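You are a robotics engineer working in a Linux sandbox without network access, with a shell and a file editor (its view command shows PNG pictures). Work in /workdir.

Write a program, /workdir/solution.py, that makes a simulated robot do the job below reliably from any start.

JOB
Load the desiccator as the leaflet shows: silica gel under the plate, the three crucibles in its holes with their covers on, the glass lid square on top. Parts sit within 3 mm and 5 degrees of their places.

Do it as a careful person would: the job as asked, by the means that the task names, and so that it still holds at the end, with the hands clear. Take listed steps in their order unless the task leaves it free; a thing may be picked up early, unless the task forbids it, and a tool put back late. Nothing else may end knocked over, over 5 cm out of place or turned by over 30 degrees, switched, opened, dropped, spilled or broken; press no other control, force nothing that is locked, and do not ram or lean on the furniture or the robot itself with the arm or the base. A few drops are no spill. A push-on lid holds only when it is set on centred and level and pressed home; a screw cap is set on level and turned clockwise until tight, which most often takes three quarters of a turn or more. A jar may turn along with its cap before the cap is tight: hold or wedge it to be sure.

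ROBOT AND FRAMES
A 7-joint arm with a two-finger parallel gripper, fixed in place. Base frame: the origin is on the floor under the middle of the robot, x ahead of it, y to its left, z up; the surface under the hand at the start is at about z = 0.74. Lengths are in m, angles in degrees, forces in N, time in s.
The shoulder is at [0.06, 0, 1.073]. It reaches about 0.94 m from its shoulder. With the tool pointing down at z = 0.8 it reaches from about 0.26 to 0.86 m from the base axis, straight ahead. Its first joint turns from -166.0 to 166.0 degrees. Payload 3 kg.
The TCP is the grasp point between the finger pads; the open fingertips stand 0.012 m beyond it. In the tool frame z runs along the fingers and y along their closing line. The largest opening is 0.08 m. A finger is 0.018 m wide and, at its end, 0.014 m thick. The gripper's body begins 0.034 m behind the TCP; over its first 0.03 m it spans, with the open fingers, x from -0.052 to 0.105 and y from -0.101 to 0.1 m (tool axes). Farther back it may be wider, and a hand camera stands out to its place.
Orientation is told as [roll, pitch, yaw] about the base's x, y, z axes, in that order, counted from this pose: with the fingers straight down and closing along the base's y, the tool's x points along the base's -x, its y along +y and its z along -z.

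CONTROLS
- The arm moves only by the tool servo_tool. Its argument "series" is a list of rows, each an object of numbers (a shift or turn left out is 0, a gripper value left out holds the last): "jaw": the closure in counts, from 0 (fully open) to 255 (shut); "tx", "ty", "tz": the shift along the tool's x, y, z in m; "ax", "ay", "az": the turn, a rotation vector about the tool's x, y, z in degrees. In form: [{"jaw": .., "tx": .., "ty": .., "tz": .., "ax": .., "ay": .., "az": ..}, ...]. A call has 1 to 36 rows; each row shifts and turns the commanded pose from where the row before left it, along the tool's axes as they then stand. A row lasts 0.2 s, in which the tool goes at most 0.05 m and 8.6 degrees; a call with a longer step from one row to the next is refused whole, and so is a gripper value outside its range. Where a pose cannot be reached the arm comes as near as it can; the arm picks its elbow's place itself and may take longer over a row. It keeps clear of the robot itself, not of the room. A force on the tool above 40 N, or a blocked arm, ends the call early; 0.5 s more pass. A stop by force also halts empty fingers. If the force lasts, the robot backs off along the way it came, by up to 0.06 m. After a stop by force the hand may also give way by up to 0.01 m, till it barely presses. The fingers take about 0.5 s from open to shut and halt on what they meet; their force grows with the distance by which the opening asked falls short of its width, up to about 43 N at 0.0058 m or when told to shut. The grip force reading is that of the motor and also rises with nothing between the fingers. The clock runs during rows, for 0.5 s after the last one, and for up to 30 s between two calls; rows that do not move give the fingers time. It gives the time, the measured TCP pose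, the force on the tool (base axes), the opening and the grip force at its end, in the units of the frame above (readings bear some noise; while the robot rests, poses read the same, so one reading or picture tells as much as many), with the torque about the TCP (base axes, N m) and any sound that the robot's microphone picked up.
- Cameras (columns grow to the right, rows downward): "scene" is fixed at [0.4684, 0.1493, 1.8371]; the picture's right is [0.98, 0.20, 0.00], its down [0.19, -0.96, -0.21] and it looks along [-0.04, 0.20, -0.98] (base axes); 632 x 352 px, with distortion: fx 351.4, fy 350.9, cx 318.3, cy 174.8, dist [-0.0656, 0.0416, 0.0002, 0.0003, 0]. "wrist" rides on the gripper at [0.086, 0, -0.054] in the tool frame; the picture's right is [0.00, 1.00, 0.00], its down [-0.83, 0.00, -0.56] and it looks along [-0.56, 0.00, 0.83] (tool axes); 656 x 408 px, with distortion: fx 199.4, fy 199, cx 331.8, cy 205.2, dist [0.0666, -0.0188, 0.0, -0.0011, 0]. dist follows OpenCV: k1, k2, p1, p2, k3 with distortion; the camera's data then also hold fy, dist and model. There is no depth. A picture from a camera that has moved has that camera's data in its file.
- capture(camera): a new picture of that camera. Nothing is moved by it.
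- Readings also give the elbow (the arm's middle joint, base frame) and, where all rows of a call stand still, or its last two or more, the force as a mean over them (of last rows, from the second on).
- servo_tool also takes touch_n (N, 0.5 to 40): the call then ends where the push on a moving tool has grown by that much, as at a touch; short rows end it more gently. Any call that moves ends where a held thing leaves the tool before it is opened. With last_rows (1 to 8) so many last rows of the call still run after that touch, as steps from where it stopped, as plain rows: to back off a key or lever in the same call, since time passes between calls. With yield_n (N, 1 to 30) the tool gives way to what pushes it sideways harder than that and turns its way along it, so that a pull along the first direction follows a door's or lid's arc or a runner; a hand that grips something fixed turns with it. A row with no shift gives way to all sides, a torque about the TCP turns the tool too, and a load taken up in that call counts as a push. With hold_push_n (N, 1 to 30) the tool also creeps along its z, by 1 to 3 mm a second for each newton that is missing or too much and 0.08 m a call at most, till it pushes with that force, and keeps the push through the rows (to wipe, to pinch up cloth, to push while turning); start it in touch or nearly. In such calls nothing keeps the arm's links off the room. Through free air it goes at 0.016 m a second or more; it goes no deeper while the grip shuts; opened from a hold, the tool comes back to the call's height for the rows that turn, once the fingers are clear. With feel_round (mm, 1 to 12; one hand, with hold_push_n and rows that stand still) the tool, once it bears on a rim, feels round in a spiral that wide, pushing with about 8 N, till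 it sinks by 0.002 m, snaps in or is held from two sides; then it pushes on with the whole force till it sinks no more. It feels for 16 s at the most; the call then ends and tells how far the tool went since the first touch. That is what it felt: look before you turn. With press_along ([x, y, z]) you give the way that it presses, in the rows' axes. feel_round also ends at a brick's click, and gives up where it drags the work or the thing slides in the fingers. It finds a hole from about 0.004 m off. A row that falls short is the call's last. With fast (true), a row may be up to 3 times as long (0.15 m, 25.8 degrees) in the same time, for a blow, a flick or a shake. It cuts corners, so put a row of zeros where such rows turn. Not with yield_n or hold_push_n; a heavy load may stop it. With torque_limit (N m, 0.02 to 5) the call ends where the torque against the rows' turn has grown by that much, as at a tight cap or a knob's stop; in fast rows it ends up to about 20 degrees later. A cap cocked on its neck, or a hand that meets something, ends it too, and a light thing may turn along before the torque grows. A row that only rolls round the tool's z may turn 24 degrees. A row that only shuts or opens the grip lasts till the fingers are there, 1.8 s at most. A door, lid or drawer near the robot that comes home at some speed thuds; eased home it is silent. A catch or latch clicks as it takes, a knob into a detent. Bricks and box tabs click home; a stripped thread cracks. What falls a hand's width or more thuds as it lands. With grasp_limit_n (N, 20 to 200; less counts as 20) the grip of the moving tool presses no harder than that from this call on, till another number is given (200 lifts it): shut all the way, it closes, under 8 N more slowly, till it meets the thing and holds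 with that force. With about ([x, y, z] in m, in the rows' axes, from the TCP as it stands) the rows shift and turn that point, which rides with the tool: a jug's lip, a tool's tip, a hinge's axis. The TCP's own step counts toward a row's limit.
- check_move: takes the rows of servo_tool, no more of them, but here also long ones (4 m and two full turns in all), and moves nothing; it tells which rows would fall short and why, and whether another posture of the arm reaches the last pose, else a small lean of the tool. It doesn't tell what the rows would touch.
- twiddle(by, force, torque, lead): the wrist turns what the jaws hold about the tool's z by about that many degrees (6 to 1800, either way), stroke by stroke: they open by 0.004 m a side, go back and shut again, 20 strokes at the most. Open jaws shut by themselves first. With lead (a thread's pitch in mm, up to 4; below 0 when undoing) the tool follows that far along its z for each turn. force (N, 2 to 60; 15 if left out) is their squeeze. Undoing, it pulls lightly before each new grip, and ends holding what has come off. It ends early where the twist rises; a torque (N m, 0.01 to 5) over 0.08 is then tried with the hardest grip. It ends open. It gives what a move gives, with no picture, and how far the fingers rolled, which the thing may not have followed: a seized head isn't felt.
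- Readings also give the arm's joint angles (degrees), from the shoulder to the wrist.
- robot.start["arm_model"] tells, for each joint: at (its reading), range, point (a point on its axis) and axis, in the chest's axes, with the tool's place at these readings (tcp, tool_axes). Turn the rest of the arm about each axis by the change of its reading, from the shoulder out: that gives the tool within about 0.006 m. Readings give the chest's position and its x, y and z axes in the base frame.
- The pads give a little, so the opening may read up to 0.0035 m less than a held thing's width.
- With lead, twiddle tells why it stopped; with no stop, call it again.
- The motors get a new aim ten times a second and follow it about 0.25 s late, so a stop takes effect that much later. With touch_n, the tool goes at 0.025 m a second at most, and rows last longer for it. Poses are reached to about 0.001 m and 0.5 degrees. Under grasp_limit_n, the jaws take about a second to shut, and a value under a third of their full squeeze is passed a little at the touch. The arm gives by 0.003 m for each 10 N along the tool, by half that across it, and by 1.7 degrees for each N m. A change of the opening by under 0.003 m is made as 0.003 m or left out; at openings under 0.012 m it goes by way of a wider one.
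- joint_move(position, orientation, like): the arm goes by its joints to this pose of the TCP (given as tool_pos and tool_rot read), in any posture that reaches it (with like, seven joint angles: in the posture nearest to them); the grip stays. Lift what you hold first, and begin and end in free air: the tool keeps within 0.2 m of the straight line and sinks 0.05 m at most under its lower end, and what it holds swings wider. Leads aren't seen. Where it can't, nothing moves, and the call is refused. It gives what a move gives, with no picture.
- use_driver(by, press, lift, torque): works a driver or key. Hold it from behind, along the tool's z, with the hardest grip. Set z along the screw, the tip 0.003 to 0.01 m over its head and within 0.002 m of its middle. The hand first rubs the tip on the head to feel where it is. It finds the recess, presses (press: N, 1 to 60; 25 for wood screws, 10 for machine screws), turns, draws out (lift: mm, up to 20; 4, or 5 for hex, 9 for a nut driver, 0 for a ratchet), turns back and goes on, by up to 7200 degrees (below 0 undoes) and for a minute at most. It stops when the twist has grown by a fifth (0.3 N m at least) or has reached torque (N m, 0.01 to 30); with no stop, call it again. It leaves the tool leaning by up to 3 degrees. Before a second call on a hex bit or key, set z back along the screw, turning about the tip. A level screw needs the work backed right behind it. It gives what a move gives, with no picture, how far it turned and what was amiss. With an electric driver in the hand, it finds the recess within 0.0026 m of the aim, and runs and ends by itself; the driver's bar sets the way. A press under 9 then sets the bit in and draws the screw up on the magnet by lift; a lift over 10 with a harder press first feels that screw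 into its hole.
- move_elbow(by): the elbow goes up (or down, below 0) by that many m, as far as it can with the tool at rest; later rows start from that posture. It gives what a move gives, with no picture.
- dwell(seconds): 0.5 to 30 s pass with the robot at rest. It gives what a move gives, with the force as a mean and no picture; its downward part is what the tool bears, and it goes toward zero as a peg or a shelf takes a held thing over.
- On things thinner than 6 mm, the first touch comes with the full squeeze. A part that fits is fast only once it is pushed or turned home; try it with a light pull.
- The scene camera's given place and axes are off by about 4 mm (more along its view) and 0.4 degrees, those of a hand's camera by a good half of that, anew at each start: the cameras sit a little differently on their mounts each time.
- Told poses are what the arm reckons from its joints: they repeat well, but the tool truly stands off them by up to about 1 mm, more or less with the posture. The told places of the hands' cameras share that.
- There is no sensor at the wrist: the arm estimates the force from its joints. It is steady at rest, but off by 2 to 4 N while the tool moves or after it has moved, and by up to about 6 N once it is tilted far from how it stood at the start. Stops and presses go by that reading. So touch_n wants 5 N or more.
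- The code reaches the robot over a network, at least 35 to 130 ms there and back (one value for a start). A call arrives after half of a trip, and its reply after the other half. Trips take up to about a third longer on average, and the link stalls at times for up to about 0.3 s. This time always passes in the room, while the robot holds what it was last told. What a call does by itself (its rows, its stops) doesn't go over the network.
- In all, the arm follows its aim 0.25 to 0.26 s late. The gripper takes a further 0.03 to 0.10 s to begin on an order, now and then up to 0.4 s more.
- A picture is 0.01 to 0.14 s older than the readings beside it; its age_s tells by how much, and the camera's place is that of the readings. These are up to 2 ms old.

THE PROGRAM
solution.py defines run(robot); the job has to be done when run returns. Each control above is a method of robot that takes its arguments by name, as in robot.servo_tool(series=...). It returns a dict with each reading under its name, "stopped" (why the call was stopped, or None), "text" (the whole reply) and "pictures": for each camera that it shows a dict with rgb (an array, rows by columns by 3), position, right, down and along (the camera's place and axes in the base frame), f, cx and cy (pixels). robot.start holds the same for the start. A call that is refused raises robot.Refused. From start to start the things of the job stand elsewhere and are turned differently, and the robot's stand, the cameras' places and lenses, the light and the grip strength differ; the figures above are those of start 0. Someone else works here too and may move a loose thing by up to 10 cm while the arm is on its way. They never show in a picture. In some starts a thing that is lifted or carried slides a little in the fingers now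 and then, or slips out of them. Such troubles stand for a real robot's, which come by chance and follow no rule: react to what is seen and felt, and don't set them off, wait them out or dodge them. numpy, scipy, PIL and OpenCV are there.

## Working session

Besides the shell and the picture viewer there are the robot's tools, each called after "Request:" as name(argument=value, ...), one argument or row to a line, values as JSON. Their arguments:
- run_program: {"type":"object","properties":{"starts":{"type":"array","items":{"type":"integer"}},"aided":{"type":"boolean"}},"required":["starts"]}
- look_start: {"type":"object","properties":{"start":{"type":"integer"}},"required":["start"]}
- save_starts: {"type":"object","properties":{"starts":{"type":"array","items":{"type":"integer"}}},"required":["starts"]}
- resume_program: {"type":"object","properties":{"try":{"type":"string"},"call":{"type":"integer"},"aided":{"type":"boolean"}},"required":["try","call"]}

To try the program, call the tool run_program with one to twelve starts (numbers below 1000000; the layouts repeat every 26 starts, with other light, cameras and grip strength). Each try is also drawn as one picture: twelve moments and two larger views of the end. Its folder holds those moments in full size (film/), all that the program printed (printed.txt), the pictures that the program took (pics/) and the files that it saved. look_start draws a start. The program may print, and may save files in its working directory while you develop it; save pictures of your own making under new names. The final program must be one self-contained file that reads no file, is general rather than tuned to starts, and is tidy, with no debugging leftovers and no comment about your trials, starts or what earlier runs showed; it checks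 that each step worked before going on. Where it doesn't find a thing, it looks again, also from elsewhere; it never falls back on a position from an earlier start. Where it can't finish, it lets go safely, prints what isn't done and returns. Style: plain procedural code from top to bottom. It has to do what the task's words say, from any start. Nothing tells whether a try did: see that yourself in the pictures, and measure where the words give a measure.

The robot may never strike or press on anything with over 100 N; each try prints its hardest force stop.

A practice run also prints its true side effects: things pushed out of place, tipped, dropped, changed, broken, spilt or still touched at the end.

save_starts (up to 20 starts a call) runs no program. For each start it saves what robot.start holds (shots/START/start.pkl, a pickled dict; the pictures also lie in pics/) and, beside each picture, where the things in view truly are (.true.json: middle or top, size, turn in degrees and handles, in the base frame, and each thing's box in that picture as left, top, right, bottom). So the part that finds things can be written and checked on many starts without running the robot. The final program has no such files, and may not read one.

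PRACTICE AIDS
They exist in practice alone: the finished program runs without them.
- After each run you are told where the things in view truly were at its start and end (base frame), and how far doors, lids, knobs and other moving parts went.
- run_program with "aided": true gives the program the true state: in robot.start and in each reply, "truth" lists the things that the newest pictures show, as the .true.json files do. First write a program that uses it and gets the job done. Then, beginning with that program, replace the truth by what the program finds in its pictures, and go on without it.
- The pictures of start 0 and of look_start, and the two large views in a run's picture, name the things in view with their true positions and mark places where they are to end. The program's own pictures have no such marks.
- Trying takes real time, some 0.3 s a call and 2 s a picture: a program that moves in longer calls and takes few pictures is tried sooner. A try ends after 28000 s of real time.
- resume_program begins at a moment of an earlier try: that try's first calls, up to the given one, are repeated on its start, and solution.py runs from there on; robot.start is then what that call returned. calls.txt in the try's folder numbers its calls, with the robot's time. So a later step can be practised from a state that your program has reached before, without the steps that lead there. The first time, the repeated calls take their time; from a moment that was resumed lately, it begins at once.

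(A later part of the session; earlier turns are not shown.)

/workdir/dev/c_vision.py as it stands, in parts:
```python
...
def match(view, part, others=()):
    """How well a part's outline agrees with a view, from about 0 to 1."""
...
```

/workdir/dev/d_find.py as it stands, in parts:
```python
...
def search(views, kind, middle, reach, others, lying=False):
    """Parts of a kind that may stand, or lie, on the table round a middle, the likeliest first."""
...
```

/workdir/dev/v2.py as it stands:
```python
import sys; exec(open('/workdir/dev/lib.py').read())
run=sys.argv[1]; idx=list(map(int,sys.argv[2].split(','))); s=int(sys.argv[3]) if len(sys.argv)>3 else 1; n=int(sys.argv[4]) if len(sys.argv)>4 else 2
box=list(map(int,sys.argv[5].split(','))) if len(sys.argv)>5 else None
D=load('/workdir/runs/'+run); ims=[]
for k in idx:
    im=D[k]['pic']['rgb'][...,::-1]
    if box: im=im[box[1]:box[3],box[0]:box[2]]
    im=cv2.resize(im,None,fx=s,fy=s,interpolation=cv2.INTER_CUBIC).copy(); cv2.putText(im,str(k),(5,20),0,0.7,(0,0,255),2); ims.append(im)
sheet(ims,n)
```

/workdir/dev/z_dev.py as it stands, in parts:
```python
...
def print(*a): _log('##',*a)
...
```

View /workdir/start0/pics/000_wrist.png

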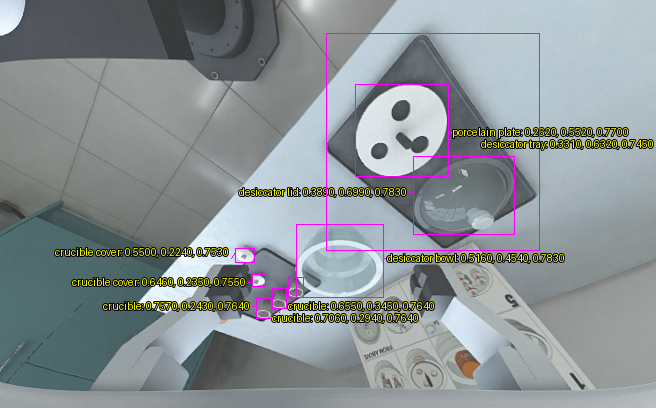

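Request:
run_program(
  starts=[16,17,20,22,24,25,8,23],
  aided=true,
)

```text
start 16: the program ran to its end; ended at 437 s after 283 calls; force stops 0; side effects: none; picture: runs/023_start16/film.png
truly, at the start (base frame, m): desiccator bowl middle [0.539, 0.343, 0.783], turned -48.0 degrees; silica gel can middle [0.898, 0.015, 0.755], turned -40.0 degrees; porcelain plate middle [0.322, 0.464, 0.77], turned -28.0 degrees; crucible middle [0.725, 0.274, 0.764], turned -45.0 degrees; crucible cover middle [0.609, 0.155, 0.751], turned 81.0 degrees; crucible middle [0.776, 0.223, 0.764], turned -45.0 degrees; crucible cover middle [0.717, 0.164, 0.755], turned -45.0 degrees; crucible middle [0.827, 0.173, 0.764], turned -45.0 degrees; crucible cover middle [0.769, 0.112, 0.755], turned -45.0 degrees; desiccator lid middle [0.466, 0.593, 0.783], turned -48.0 degrees; desiccator tray middle [0.401, 0.535, 0.745], turned -48.0 degrees
truly, at the end (base frame, m): desiccator bowl middle [0.539, 0.343, 0.783], turned -48.0 degrees; porcelain plate middle [0.538, 0.344, 0.812], turned -53.0 degrees; crucible cover middle [0.543, 0.306, 0.819], turned 105.0 degrees; crucible cover middle [0.503, 0.36, 0.819], turned -28.0 degrees; crucible cover middle [0.569, 0.368, 0.819], turned -18.0 degrees; desiccator lid middle [0.539, 0.345, 0.865], turned -68.0 degrees; desiccator tray middle [0.401, 0.535, 0.745], turned -48.0 degrees; crucible tray middle [0.771, 0.17, 0.745], turned -45.0 degrees
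cru 40.3/0 cru 38.2/0 cru 39.2/0 cov 37.2/0 cov 39.8/0 cov 39.1/0 lid 2.0/0 pla 1.4/0 can 1.4/0
cpu 43 pics 85 [('pick_up', 10), ('set_upright', 0), ('slide_can', 3), ('find_again', 1), ('let_go', 0)] ['The desiccator is loaded.']

start 17: the program ran to its end; ended at 410 s after 258 calls; force stops 0; side effects: none; picture: runs/023_start17/film.png
truly, at the start (base frame, m): desiccator bowl middle [0.571, 0.378, 0.783], turned -63.0 degrees; silica gel can middle [0.845, 0.081, 0.759], turned -47.0 degrees; porcelain plate middle [0.291, 0.497, 0.77], turned -19.0 degrees; crucible middle [0.732, 0.263, 0.764], turned -47.0 degrees; crucible cover middle [0.669, 0.207, 0.755], turned -47.0 degrees; crucible middle [0.781, 0.211, 0.764], turned -47.0 degrees; crucible cover middle [0.72, 0.153, 0.755], turned -47.0 degrees; crucible middle [0.831, 0.158, 0.764], turned -47.0 degrees; crucible cover middle [0.771, 0.099, 0.755], turned -47.0 degrees; desiccator lid middle [0.414, 0.646, 0.783], turned -39.0 degrees
truly, at the end (base frame, m): desiccator bowl middle [0.573, 0.447, 0.783], turned -66.0 degrees; porcelain plate middle [0.575, 0.448, 0.812], turned -43.0 degrees; crucible middle [0.537, 0.457, 0.794], turned -84.0 degrees; crucible cover middle [0.538, 0.456, 0.819], turned -22.0 degrees; crucible middle [0.586, 0.41, 0.794], turned 50.0 degrees; crucible cover middle [0.587, 0.41, 0.819], turned -15.0 degrees; crucible cover middle [0.602, 0.476, 0.819], turned -14.0 degrees; desiccator lid middle [0.573, 0.447, 0.865], turned -60.0 degrees; desiccator tray middle [0.358, 0.578, 0.745], turned -39.0 degrees
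cru 37.4/0 cru 39.2/0 cru 41.0/0 cov 36.1/0 cov 39.6/0 cov 41.0/0 lid 0.0/0 pla 2.2/0 can 2.2/0
cpu 37 pics 79 [('pick_up', 9), ('set_upright', 0), ('slide_can', 1), ('find_again', 2), ('let_go', 0)] ['The desiccator is loaded.']

start 20: the program ran to its end; ended at 405 s after 250 calls; force stops 0; side effects: none; picture: runs/023_start20/film.png
truly, at the start (base frame, m): desiccator bowl middle [0.561, 0.428, 0.783], turned -70.0 degrees; silica gel can middle [0.86, -0.042, 0.755], turned -119.0 degrees; porcelain plate middle [0.286, 0.508, 0.77], turned -27.0 degrees; crucible middle [0.725, 0.274, 0.764], turned -45.0 degrees; crucible cover middle [0.649, 0.123, 0.753], turned 173.0 degrees; crucible middle [0.776, 0.223, 0.764], turned -45.0 degrees; crucible cover middle [0.717, 0.164, 0.755], turned -45.0 degrees; crucible middle [0.827, 0.173, 0.764], turned -45.0 degrees; crucible cover middle [0.769, 0.112, 0.755], turned -45.0 degrees; desiccator lid middle [0.427, 0.641, 0.783], turned -47.0 degrees
truly, at the end (base frame, m): desiccator bowl middle [0.562, 0.429, 0.783], turned -70.0 degrees; porcelain plate middle [0.564, 0.429, 0.812], turned -58.0 degrees; crucible middle [0.566, 0.39, 0.794], turned 30.0 degrees; crucible cover middle [0.566, 0.391, 0.819], turned 176.0 degrees; crucible middle [0.53, 0.447, 0.794], turned -86.0 degrees; crucible cover middle [0.53, 0.447, 0.819], turned -29.0 degrees; crucible cover middle [0.599, 0.45, 0.819], turned -14.0 degrees; desiccator lid middle [0.563, 0.429, 0.865], turned -66.0 degrees; desiccator tray middle [0.363, 0.581, 0.745], turned -47.0 degrees
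cru 39.2/1 cru 36.7/0 cru 40.8/2 cov 38.2/1 cov 36.7/0 cov 42.5/2 lid 1.0/0 pla 2.0/0 can 2.2/0
cpu 38 pics 75 [('pick_up', 9), ('set_upright', 0), ('slide_can', 2), ('find_again', 0), ('let_go', 0)] ['The desiccator is loaded.']

start 22: the program ran to its end; ended at 395 s after 251 calls; force stops 0; side effects: none; picture: runs/023_start22/film.png
truly, at the start (base frame, m): desiccator bowl middle [0.564, 0.5, 0.783], turned -47.0 degrees; silica gel can middle [0.918, 0.161, 0.755], turned 171.0 degrees; porcelain plate middle [0.306, 0.57, 0.77], turned -25.0 degrees; crucible middle [0.69, 0.38, 0.764], turned -45.0 degrees; crucible cover middle [0.629, 0.322, 0.755], turned -45.0 degrees; crucible middle [0.741, 0.33, 0.764], turned -45.0 degrees; crucible cover middle [0.682, 0.27, 0.755], turned -45.0 degrees; crucible middle [0.792, 0.279, 0.764], turned -45.0 degrees; crucible cover middle [0.734, 0.218, 0.755], turned -45.0 degrees; desiccator lid middle [0.444, 0.707, 0.783], turned -45.0 degrees; crucible tray middle [0.735, 0.276, 0.745], turned -45.0 degrees
truly, at the end (base frame, m): desiccator bowl middle [0.564, 0.5, 0.783], turned -47.0 degrees; porcelain plate middle [0.566, 0.5, 0.812], turned -47.0 degrees; crucible middle [0.575, 0.462, 0.794], turned 56.0 degrees; crucible cover middle [0.594, 0.526, 0.819], turned -60.0 degrees; crucible middle [0.528, 0.511, 0.794], turned -76.0 degrees; crucible cover middle [0.575, 0.462, 0.819], turned -27.0 degrees; crucible cover middle [0.529, 0.511, 0.819], turned -22.0 degrees; desiccator lid middle [0.564, 0.499, 0.865], turned -62.0 degrees; desiccator tray middle [0.381, 0.644, 0.745], turned -45.0 degrees
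cru 39.6/1 cru 37.6/0 cru 39.7/0 cov 39.7/0 cov 39.6/1 cov 36.7/0 lid 1.0/0 pla 2.0/0 can 1.4/0
cpu 41 pics 76 [('pick_up', 10), ('set_upright', 0), ('slide_can', 1), ('find_again', 1), ('let_go', 0)] ['The desiccator is loaded.']

start 24: the program ran to its end; ended at 373 s after 243 calls; force stops 0; side effects: none; picture: runs/023_start24/film.png
truly, at the start (base frame, m): desiccator bowl middle [0.512, 0.472, 0.783], turned -60.0 degrees; silica gel can middle [0.836, 0.078, 0.755], turned -87.0 degrees; porcelain plate middle [0.257, 0.606, 0.77], turned -18.0 degrees; crucible middle [0.69, 0.38, 0.764], turned -45.0 degrees; crucible cover middle [0.605, 0.292, 0.755], turned -22.0 degrees; crucible middle [0.741, 0.33, 0.764], turned -45.0 degrees; crucible cover middle [0.682, 0.27, 0.755], turned -45.0 degrees; crucible middle [0.792, 0.279, 0.764], turned -45.0 degrees; crucible cover middle [0.734, 0.218, 0.755], turned -45.0 degrees; desiccator lid middle [0.376, 0.759, 0.783], turned -38.0 degrees
truly, at the end (base frame, m): desiccator bowl middle [0.512, 0.472, 0.783], turned -60.0 degrees; porcelain plate middle [0.512, 0.474, 0.812], turned -44.0 degrees; crucible middle [0.474, 0.483, 0.794], turned -95.0 degrees; crucible cover middle [0.475, 0.484, 0.819], turned -1.0 degrees; crucible middle [0.522, 0.436, 0.794], turned 47.0 degrees; crucible cover middle [0.523, 0.438, 0.819], turned -18.0 degrees; crucible middle [0.539, 0.502, 0.794], turned -11.0 degrees; crucible cover middle [0.54, 0.503, 0.819], turned -15.0 degrees; desiccator lid middle [0.511, 0.472, 0.865], turned -59.0 degrees
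cru 39.6/1 cru 37.4/1 cru 40.4/2 cov 38.9/1 cov 35.7/1 cov 41.8/2 lid 1.0/0 pla 2.0/0 can 1.4/0
cpu 40 pics 76 [('pick_up', 10), ('set_upright', 0), ('slide_can', 0), ('find_again', 0), ('let_go', 0)] ['The desiccator is loaded.']

start 25: the program ran to its end; ended at 406 s after 277 calls; force stops 0; side effects: none; picture: runs/023_start25/film.png
truly, at the start (base frame, m): desiccator bowl middle [0.427, 0.383, 0.783], turned -37.0 degrees; silica gel can middle [0.688, 0.052, 0.759], turned 49.0 degrees; porcelain plate middle [0.2, 0.529, 0.77], turned -29.0 degrees; crucible middle [0.635, 0.293, 0.764], turned -51.0 degrees; crucible cover middle [0.521, 0.168, 0.751], turned -139.0 degrees; crucible middle [0.681, 0.237, 0.764], turned -51.0 degrees; crucible cover middle [0.616, 0.184, 0.755], turned -51.0 degrees; crucible middle [0.726, 0.181, 0.764], turned -51.0 degrees; crucible cover middle [0.662, 0.127, 0.755], turned -51.0 degrees; desiccator lid middle [0.347, 0.655, 0.783], turned -49.0 degrees; desiccator tray middle [0.28, 0.597, 0.745], turned -49.0 degrees
truly, at the end (base frame, m): desiccator bowl middle [0.427, 0.383, 0.783], turned -37.0 degrees; porcelain plate middle [0.427, 0.384, 0.812], turned -59.0 degrees; crucible cover middle [0.394, 0.403, 0.819], turned -132.0 degrees; crucible cover middle [0.429, 0.346, 0.819], turned -31.0 degrees; crucible cover middle [0.461, 0.406, 0.819], turned -9.0 degrees; desiccator lid middle [0.426, 0.384, 0.865], turned -70.0 degrees; desiccator tray middle [0.28, 0.597, 0.745], turned -49.0 degrees; crucible tray middle [0.67, 0.184, 0.745], turned -51.0 degrees
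cru 38.0/0 cru 39.4/1 cru 40.0/2 cov 38.6/1 cov 37.1/0 cov 41.0/2 lid 1.4/0 pla 1.0/0 can 1.0/0
cpu 44 pics 85 [('pick_up', 12), ('set_upright', 0), ('slide_can', 0), ('find_again', 1), ('let_go', 1)] ['The desiccator is loaded.']

start 8: the program ran to its end; ended at 406 s after 254 calls; force stops 0; side effects: none; picture: runs/023_start8/film.png
truly, at the start (base frame, m): desiccator bowl middle [0.575, 0.575, 0.783], turned -59.0 degrees; silica gel can middle [0.91, 0.244, 0.755], turned -96.0 degrees; porcelain plate middle [0.289, 0.663, 0.77], turned -28.0 degrees; crucible middle [0.69, 0.451, 0.764], turned -45.0 degrees; crucible cover middle [0.606, 0.363, 0.755], turned 102.0 degrees; crucible middle [0.741, 0.4, 0.764], turned -45.0 degrees; crucible cover middle [0.682, 0.341, 0.755], turned -45.0 degrees; crucible middle [0.792, 0.349, 0.764], turned -45.0 degrees; crucible cover middle [0.734, 0.288, 0.755], turned -45.0 degrees; desiccator lid middle [0.432, 0.794, 0.783], turned -48.0 degrees
truly, at the end (base frame, m): desiccator bowl middle [0.575, 0.575, 0.783], turned -58.0 degrees; porcelain plate middle [0.576, 0.577, 0.812], turned -50.0 degrees; crucible middle [0.583, 0.538, 0.794], turned -42.0 degrees; crucible cover middle [0.582, 0.539, 0.819], turned 114.0 degrees; crucible middle [0.54, 0.59, 0.794], turned -80.0 degrees; crucible cover middle [0.606, 0.602, 0.819], turned -27.0 degrees; crucible middle [0.606, 0.602, 0.794], turned -15.0 degrees; crucible cover middle [0.541, 0.591, 0.819], turned -33.0 degrees; desiccator lid middle [0.576, 0.575, 0.865], turned -65.0 degrees
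cru 37.9/1 cru 38.1/1 cru 41.1/1 cov 36.7/1 cov 41.1/1 cov 37.6/1 lid 1.0/0 pla 2.2/0 can 2.2/0
cpu 40 pics 77 [('pick_up', 10), ('set_upright', 1), ('slide_can', 0), ('find_again', 1), ('let_go', 0)] ['The desiccator is loaded.']

start 23: the program ran to its end; ended at 281 s after 169 calls; force stops 0; side effects: none; picture: runs/023_start23/film.png
truly, at the start (base frame, m): desiccator bowl middle [0.528, 0.324, 0.783], turned -50.0 degrees; silica gel can middle [0.938, -0.006, 0.755], turned 117.0 degrees; porcelain plate middle [0.299, 0.409, 0.77], turned -20.0 degrees; crucible middle [0.725, 0.204, 0.764], turned -45.0 degrees; crucible cover middle [0.605, 0.085, 0.751], turned -164.0 degrees; crucible middle [0.776, 0.153, 0.764], turned -45.0 degrees; crucible cover middle [0.717, 0.093, 0.755], turned -45.0 degrees; crucible middle [0.827, 0.102, 0.764], turned -45.0 degrees; crucible cover middle [0.769, 0.041, 0.755], turned -45.0 degrees; desiccator lid middle [0.424, 0.558, 0.783], turned -40.0 degrees; desiccator tray middle [0.367, 0.491, 0.745], turned -40.0 degrees
truly, at the end (base frame, m): desiccator bowl middle [0.528, 0.324, 0.783], turned -50.0 degrees; porcelain plate middle [0.527, 0.326, 0.812], turned -45.0 degrees; crucible middle [0.627, 0.32, 0.755], turned 3.0 degrees; crucible cover middle [0.605, 0.085, 0.751], turned -164.0 degrees; crucible middle [0.537, 0.288, 0.794], turned 50.0 degrees; crucible cover middle [0.717, 0.093, 0.755], turned -45.0 degrees; crucible middle [0.555, 0.354, 0.794], turned -9.0 degrees; crucible cover middle [0.769, 0.041, 0.755], turned -45.0 degrees; desiccator lid middle [0.424, 0.558, 0.783], turned -40.0 degrees; crucible tray middle [0.771, 0.099, 0.745], turned -45.0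 degrees; desiccator tray middle [0.367, 0.491, 0.745], turned -40.0 degrees
cru 37.1/0 cru 37.1/0 cru 230.7/0 cru 99.1/77 cru 37.1/1 cru 40.4/1 cov 251.1/0 cov 298.5/0 cov 371.7/0 lid 256.1/0 pla 2.2/0 can 2.2/0
cpu 36 pics 53 [('pick_up', 6), ('set_upright', 0), ('slide_can', 1), ('find_again', 2), ('let_go', 1)] ['Not done: a crucible is not in its hole, nor are the steps after that.']
```

```bash
cd /workdir; grep -n "> load" runs/023_start23/log.txt; awk '/> load <crucible/{n++} n==3' runs/023_start23/log.txt | grep -v "^ *locate" | sed -E 's/^ *(> [a-z_]+) .*\) ?(.*)$/\1 \2/; s/^ +//; s/, /,/g' | cut -c1-170 | head -60; echo; grep -A14 "> slide_can" runs/023_start16/log.txt | sed -E 's/^ +//' | cut -c1-150 | head -60
```

```text
102:> load <can [938.5, -6.4, 740.8] 0 err[1, 0, 1] t0> (<bowl [528.8, 324.9, 740.0] 0 err[1, 1, 0] t0> [0.0, 0.0, 0.006])
189:> load <plate [299.7, 410.6, 744.2] 0 err[1, 2, 0] t0> (<bowl [528.6, 324.8, 740.0] 0 err[1, 1, 0] t0> [0.0, 0.0, 0.046])
224:> load <crucible [828.1, 102.2, 744.1] 0 err[1, 0, 0] t0> (<plate [528.2, 325.7, 785.9] 0 err[1, 1, 0] t0> [-0.0195, 0.0338, -0.012])
260:> load <crucible [777.2, 153.1, 744.4] 0 err[1, 0, 0] t0> (<plate [528.2, 326.1, 785.6] 0 err[1, 1, 0] t0> [0.039, 0.0, -0.012])
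296:> load <crucible [726.5, 203.9, 744.3] 0 err[1, 0, 0] t0> (<plate [528.6, 326.2, 785.9] 0 err[2, 0, 0] t0> [-0.0195, -0.0338, -0.012])
> load 
plan_grip (0 0)
> come_over <crucible [726.5,203.9,744.3] 0 err[1,0,0] t0> 0 0
pic 48 call 154
< come_over <crucible [725.8,204.0,744.5] 0 err[1,0,1] t0> t=249
> pick_up 
pic 49 call 156
< pick_up True t=254
> put_down 0
SOUND heard: thud
move [0.491,0.3365,0.8971] at [0.6123,0.2677,0.8969] stopped in row 5: the held thing left the tool; the commande [-0.2,0.1,0.0] 0.0
pic 50 call 161
< put_down False t=257
> let_go 0
< let_go None t=260
> retrieve <crucible [611.7,267.9,854.6] 0 err[75,-20,81] t1>
> find_again <crucible [611.7,267.9,854.6] 0 err[75,-20,81] t1>
> find crucible [9] [0.6117,0.2679,0.8546]
> seek crucible [0.6117,0.2679,0.8546] [9] 0
pic 51 call 165
< seek None t=262
> seek crucible [0.6117,0.2679,0.8546] [9] 70
pic 52 call 167
< seek <crucible [632.0,299.2,753.3] 78 err[0,-2,3] t77> t=268
< find <crucible [632.0,299.2,753.3] 78 err[0,-2,3] t77> t=268
< find_again True t=268
< retrieve True t=268
plan_grip None
> plan_stopover 
plan_grip None
plan_grip None
plan_grip None
plan_grip None
plan_grip None
plan_grip None
plan_grip None
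plan_grip None
< plan_stopover (None None) t=268
< load False t=268
## Not done: a crucible is not in its hole,nor are the steps after that.

> slide_can <can [532.7, 346.1, 747.6] 0 err[-1, 0, 2] t0> (<bowl [538.1, 343.9, 740.0] 0 err[-1, 1, 0] t0> [0.0, 0.0, 0.006])
pic 31 call 87
locate (<bowl [538.0, 343.7, 740.1] 0 err[-1, 1, 0] t0> 0.8627)
move [0.471, 0.3704, 0.7945] at [0.4718, 0.3704, 0.7987] stopped in row 8: the force on the tool changed by as much a [-1.1, -0.5, 0.8] 0.08
< slide_can True t=153
> is_seated <can [538.4, 343.8, 747.6] 0 err[4, -2, 2] t0> (<bowl [538.1, 343.9, 740.0] 0 err[-1, 1, 0] t0> [0.0, 0.0, 0.006])
pic 32 call 93
locate (<bowl [537.9, 343.7, 740.0] 0 err[-1, 1, 0] t0> 0.7947)
locate (<can [534.9, 345.1, 746.1] 0 err[-1, 0, 0] t0> 0.809)
locate (<can [534.8, 344.7, 746.2] 1 err[-1, 0, 0] t0> 0.8102)
pic 33 call 95
locate (<bowl [538.9, 343.8, 740.0] 0 err[0, 1, 0] t0> 0.9239)
locate (<can [535.6, 345.6, 745.2] 0 err[0, 1, -1] t0> 0.7837)
locate (<can [535.5, 345.3, 745.2] 1 err[0, 1, -1] t0> 0.7861)
< is_seated False t=158
--
> slide_can <can [534.3, 344.3, 747.8] 0 err[-2, -1, 2] t0> (<bowl [538.2, 343.6, 740.0] 0 err[-1, 1, 0] t0> [0.0, 0.0, 0.006])
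pic 35 call 101
locate (<bowl [538.4, 343.8, 740.1] 0 err[-1, 1, 0] t0> 0.882)
move [0.469, 0.356, 0.7948] at [0.4687, 0.3559, 0.7991] stopped in row 8: the force on the tool changed by as much a [0.5, -0.5, 1.2] 0.08
< slide_can True t=175
> is_seated <can [538.5, 343.6, 747.8] 0 err[3, -1, 2] t0> (<bowl [538.2, 343.6, 740.0] 0 err[-1, 1, 0] t0> [0.0, 0.0, 0.006])
pic 36 call 107
locate (<bowl [538.3, 343.9, 740.0] 0 err[-1, 1, 0] t0> 0.8413)
locate (<can [537.0, 345.3, 746.2] 0 err[-1, 0, 0] t0> 0.8136)
locate (<can [536.8, 344.9, 746.3] 1 err[-1, 0, 0] t0> 0.8214)
pic 37 call 109
locate (<bowl [539.0, 343.9, 740.0] 0 err[0, 1, 0] t0> 0.9119)
locate (<can [537.5, 345.7, 745.4] 0 err[0, 1, -1] t0> 0.7972)
locate (<can [537.5, 345.3, 745.6] 1 err[0, 1, 0] t0> 0.8032)
< is_seated False t=180
--
> slide_can <can [536.2, 344.7, 747.6] 0 err[-2, 0, 2] t0> (<bowl [538.2, 343.8, 740.0] 0 err[-1, 1, 0] t0> [0.0, 0.0, 0.006])
pic 39 call 115
locate (<bowl [538.2, 343.5, 739.9] 0 err[-1, 1, 0] t0> 0.8564)
move [0.4761, 0.3728, 0.7945] at [0.4758, 0.3729, 0.7988] stopped in row 9: the force on the tool changed by as much a [-1.1, 0.6, 1.7] 0.0798
< slide_can True t=197
> is_seated <can [538.4, 343.6, 747.6] 0 err[0, -1, 2] t0> (<bowl [538.2, 343.8, 740.0] 0 err[-1, 1, 0] t0> [0.0, 0.0, 0.006])
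pic 40 call 121
locate (<bowl [538.2, 343.8, 740.0] 0 err[-1, 1, 0] t0> 0.9446)
locate (<can [537.9, 344.7, 746.4] 0 err[-1, 1, 0] t0> 0.8139)
locate (<can [537.8, 344.3, 746.5] 1 err[-1, 1, 1] t0> 0.8231)
locate (<can [538.0, 344.9, 746.0] 0 err[-1, 1, 0] t0> 0.8023)
## can seated, 1.0 mm off
< is_seated True t=198
< load True t=198
> load <plate [321.3, 464.6, 743.7] 0 err[-1, 1, 0] t0> (<bowl [538.2, 343.8, 740.0] 0 err[-1, 1, 0] t0> [0.0, 0.0, 0.046])
```

```bash
cd /workdir; python3 dev/v2.py 023_start23 51,52 1 2; for r in 023_start20 023_start17 022_start9; do awk '/> load <can/{on=1} /> load <plate/{on=0} on' runs/$r/log.txt | grep -E "watch_hold|slide_can <|seated,|move|SOUND|> lower" | sed -E 's/^ +//; s/, /,/g' | cut -c1-150|tail -12; echo; done
```

```text
watch_hold <can [560.9,427.0,856.8] 0 err[-1,-1,1] t0> [0.0023,0.0001,0.0337] 0.0551 19.4
> lower <can [560.9,427.0,856.8] 0 err[-1,-1,1] t0> (<bowl [561.8,428.2,740.0] 0 err[1,0,0] t0> [0.0,0.0,0.006]) 0 5
watch_hold <can [561.5,428.3,806.1] 0 err[-1,-1,1] t0> [0.0023,0.0001,0.0337] 0.0551 19.6
> slide_can <can [565.0,429.4,747.4] 0 err[0,-1,1] t0> (<bowl [561.8,428.0,740.0] 0 err[1,0,0] t0> [0.0,0.0,0.006])
move [0.6257,0.4562,0.7943] at [0.6259,0.4567,0.799] stopped in row 4: the force on the tool changed by as much a [-1.6,0.7,0.4] 0.0799
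> slide_can <can [563.2,428.8,747.3] 0 err[-1,-1,1] t0> (<bowl [561.4,428.0,740.0] 0 err[0,0,0] t0> [0.0,0.0,0.006])
move [0.6235,0.4565,0.7943] at [0.6238,0.4568,0.7994] stopped in row 3: the force on the tool changed by as much a [-1.5,-0.4,3.3] 0.0799
## can seated,1.2 mm off

watch_hold <can [573.6,447.0,853.2] 0 err[0,-1,1] t0> [-0.0004,-0.0001,0.0339] 0.0554 18.1
> lower <can [573.6,447.0,853.2] 0 err[0,-1,1] t0> (<bowl [573.8,446.9,740.0] 0 err[1,0,0] t0> [0.0,0.0,0.006]) 0 0
watch_hold <can [573.7,447.3,806.2] 0 err[0,-1,0] t0> [-0.0004,-0.0001,0.0339] 0.0554 17.8
> slide_can <can [571.8,443.6,746.1] 0 err[1,0,0] t0> (<bowl [573.7,447.1,740.0] 0 err[1,0,0] t0> [0.0,0.0,0.006])
move [0.541,0.3848,0.7931] at [0.5418,0.3854,0.7992] stopped in row 8: the force on the tool changed by as much a [-0.7,0.6,1.2] 0.08
## can seated,0.6 mm off

watch_hold <can [492.7,377.7,856.1] 0 err[-1,-1,0] t1> [0.001,0.0001,0.0337] 0.0551 18.7
> lower <can [492.7,377.7,856.1] 0 err[-1,-1,0] t1> (<bowl [493.8,378.3,740.0] 0 err[-1,-1,0] t0> [0.0,0.0,0.006]) 0 0
watch_hold <can [493.7,378.8,805.4] 0 err[-1,-1,0] t0> [0.001,0.0001,0.0337] 0.0551 19.3
> slide_can <can [493.3,380.8,746.0] 0 err[-1,-1,0] t0> (<bowl [493.5,378.3,740.0] 0 err[-1,-1,0] t0> [0.0,0.0,0.006])
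move [0.4862,0.4468,0.793] at [0.4868,0.4471,0.7988] stopped in row 8: the force on the tool changed by as much a [1.3,0.2,0.3] 0.0798
## can seated,0.5 mm off
```

View /workdir/view/a.png

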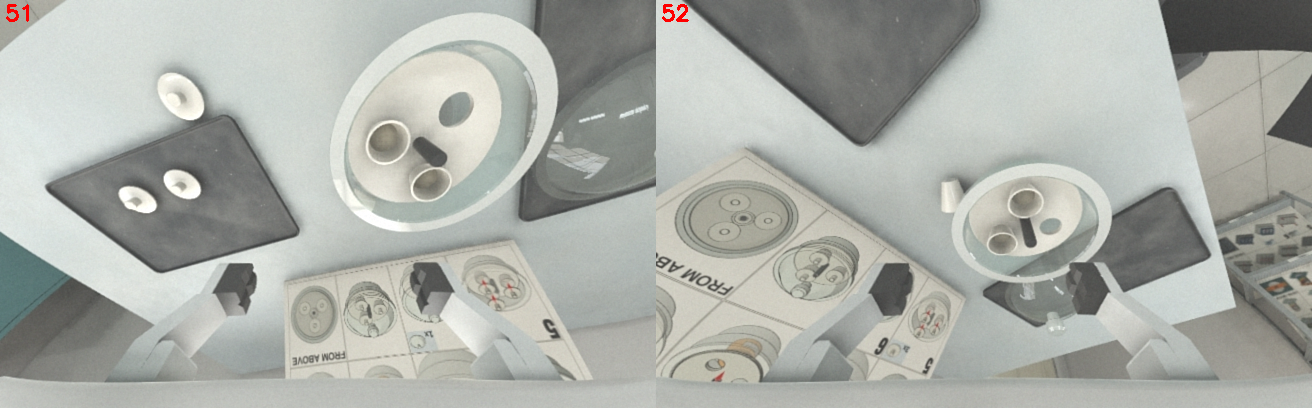

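```bash
cd /workdir; cat > dev/slips.py <<'E'
import sys,re,glob
for f in sorted(sum([glob.glob('/workdir/runs/%s*/log.txt'%a) for a in sys.argv[1:]],[])):
    L=open(f).read().split('\n'); cur=None; stack=''; out=[]
    for i,l in enumerate(L):
        m=re.match(r'\s*> load <(\w+)',l)
        if m: cur=m.group(1)
        m=re.match(r'\s*> (pick_up|put_down|lower|set_upright|slide_can)',l)
        if m: stack=m.group(1)
        m=re.match(r'\s*< (pick_up|put_down) False',l)
        if m:
            why='slip' if any('held thing left' in x for x in L[i-5:i]) else 'other'
            nxt=[x for x in L[i:i+60] if re.match(r'\s*< (find |retrieve)',x)]
            t=re.search(r'> ?|\] (\d+) err.* t(\d+)',nxt[0]) if nxt else None
            t=re.search(r' t(\d+)>',nxt[0]) if nxt else None
            out.append('%s:%s@%s%s'%(cur,why,stack,'/t'+t.group(1) if t else ''))
    if out: print(f.split('/')[-2],' '.join(out))
E
python3 dev/slips.py 01 02; awk '/> load <cru/{on=1} on' runs/023_start24/log.txt | grep -E "> load|False|None|seated," | sed -E 's/^ +//; s/, /,/g' | cut -c1-100 | head -20
```

```text
010_start23 can:other@pick_up/t0 can:other@pick_up/t0 can:other@pick_up/t0 can:other@pick_up/t0 can:other@pick_up/t0 can:other@pick_up/t0 can:other@pick_up/t0 can:other@pick_up/t0
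011_start19 crucible:slip@put_down
016_start23 plate:slip@pick_up/t0 crucible:other@pick_up crucible:other@pick_up crucible:other@pick_up crucible:other@pick_up crucible:other@pick_up crucible:other@pick_up crucible:other@pick_up crucible:other@pick_up crucible:other@pick_up
018_start7 crucible:other@pick_up crucible:other@pick_up crucible:other@pick_up
019_start0 can:other@lower/t0
020_start19 can:slip@pick_up/t0 crucible:other@lower/t0
020_start23 can:other@lower/t0 crucible:slip@pick_up/t0 crucible:slip@pick_up/t0
021_start23 can:other@lower/t0 can:other@lower/t0 can:slip@put_down/t0
022_start13 crucible:slip@pick_up/t0
022_start4 lid:slip@pick_up/t0
022_start6 can:slip@pick_up/t0
023_start23 crucible:slip@put_down/t77
023_start25 lid:slip@pick_up/t0
> load <crucible [790.7,278.2,745.1] 0 err[-1,-1,1] t0> (<plate [511.1,472.7,785.9] 0 err[0,1,0] t0>
move [0.5381,0.4998,0.8875] at [0.5378,0.5001,0.884] None [-0.2,-1.2,-0.3] 0.0473
## crucible seated,0.8 mm off
> load <crucible [740.6,329.8,745.5] 3 err[-1,-1,1] t0> (<plate [510.9,472.6,785.5] 0 err[-1,1,-1] t
move [0.522,0.4353,0.8873] at [0.5217,0.4349,0.8839] None [-0.2,-1.1,-1.1] 0.0473
## crucible seated,1.5 mm off
> load <crucible [689.3,379.7,745.1] 0 err[-1,0,1] t0> (<plate [511.6,472.5,785.3] 0 err[1,-2,-1] t0
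move [0.473,0.4822,0.8138] at [0.4734,0.4826,0.8168] None [-1.8,-3.3,6.3] 0.0384
move [0.4734,0.4825,0.8873] at [0.4732,0.4822,0.8842] None [0.0,-1.2,-0.8] 0.0473
## crucible seated,0.4 mm off
> load <cover [731.3,217.1,747.4] 0 err[-3,-1,3] t0> (<crucible [538.0,500.7,773.5] 0 err[-1,0,-1] t
move [0.539,0.5029,0.829] at [0.5396,0.5035,0.832] None [0.2,-0.3,3.8] 0.0116
< is_seated False t=261
move [0.5391,0.5023,0.828] at [0.5402,0.5028,0.831] None [0.4,-0.7,5.0] 0.0116
move [0.5403,0.5028,0.8873] at [0.5395,0.5027,0.8844] None [0.0,-1.1,-0.7] 0.0218
## cover seated,0.5 mm off
> load <cover [679.1,269.3,747.5] 0 err[-3,-1,4] t0> (<crucible [521.1,436.7,773.3] 0 err[-2,1,-1] t
## cover seated,0.3 mm off
> load <cover [602.7,291.4,746.9] 0 err[-2,-1,3] t0> (<crucible [473.4,482.0,773.3] 0 err[-1,-1,-1] 
move [0.4734,0.4822,0.8288] at [0.4743,0.4828,0.8318] None [2.0,0.3,4.4] 0.0116
```

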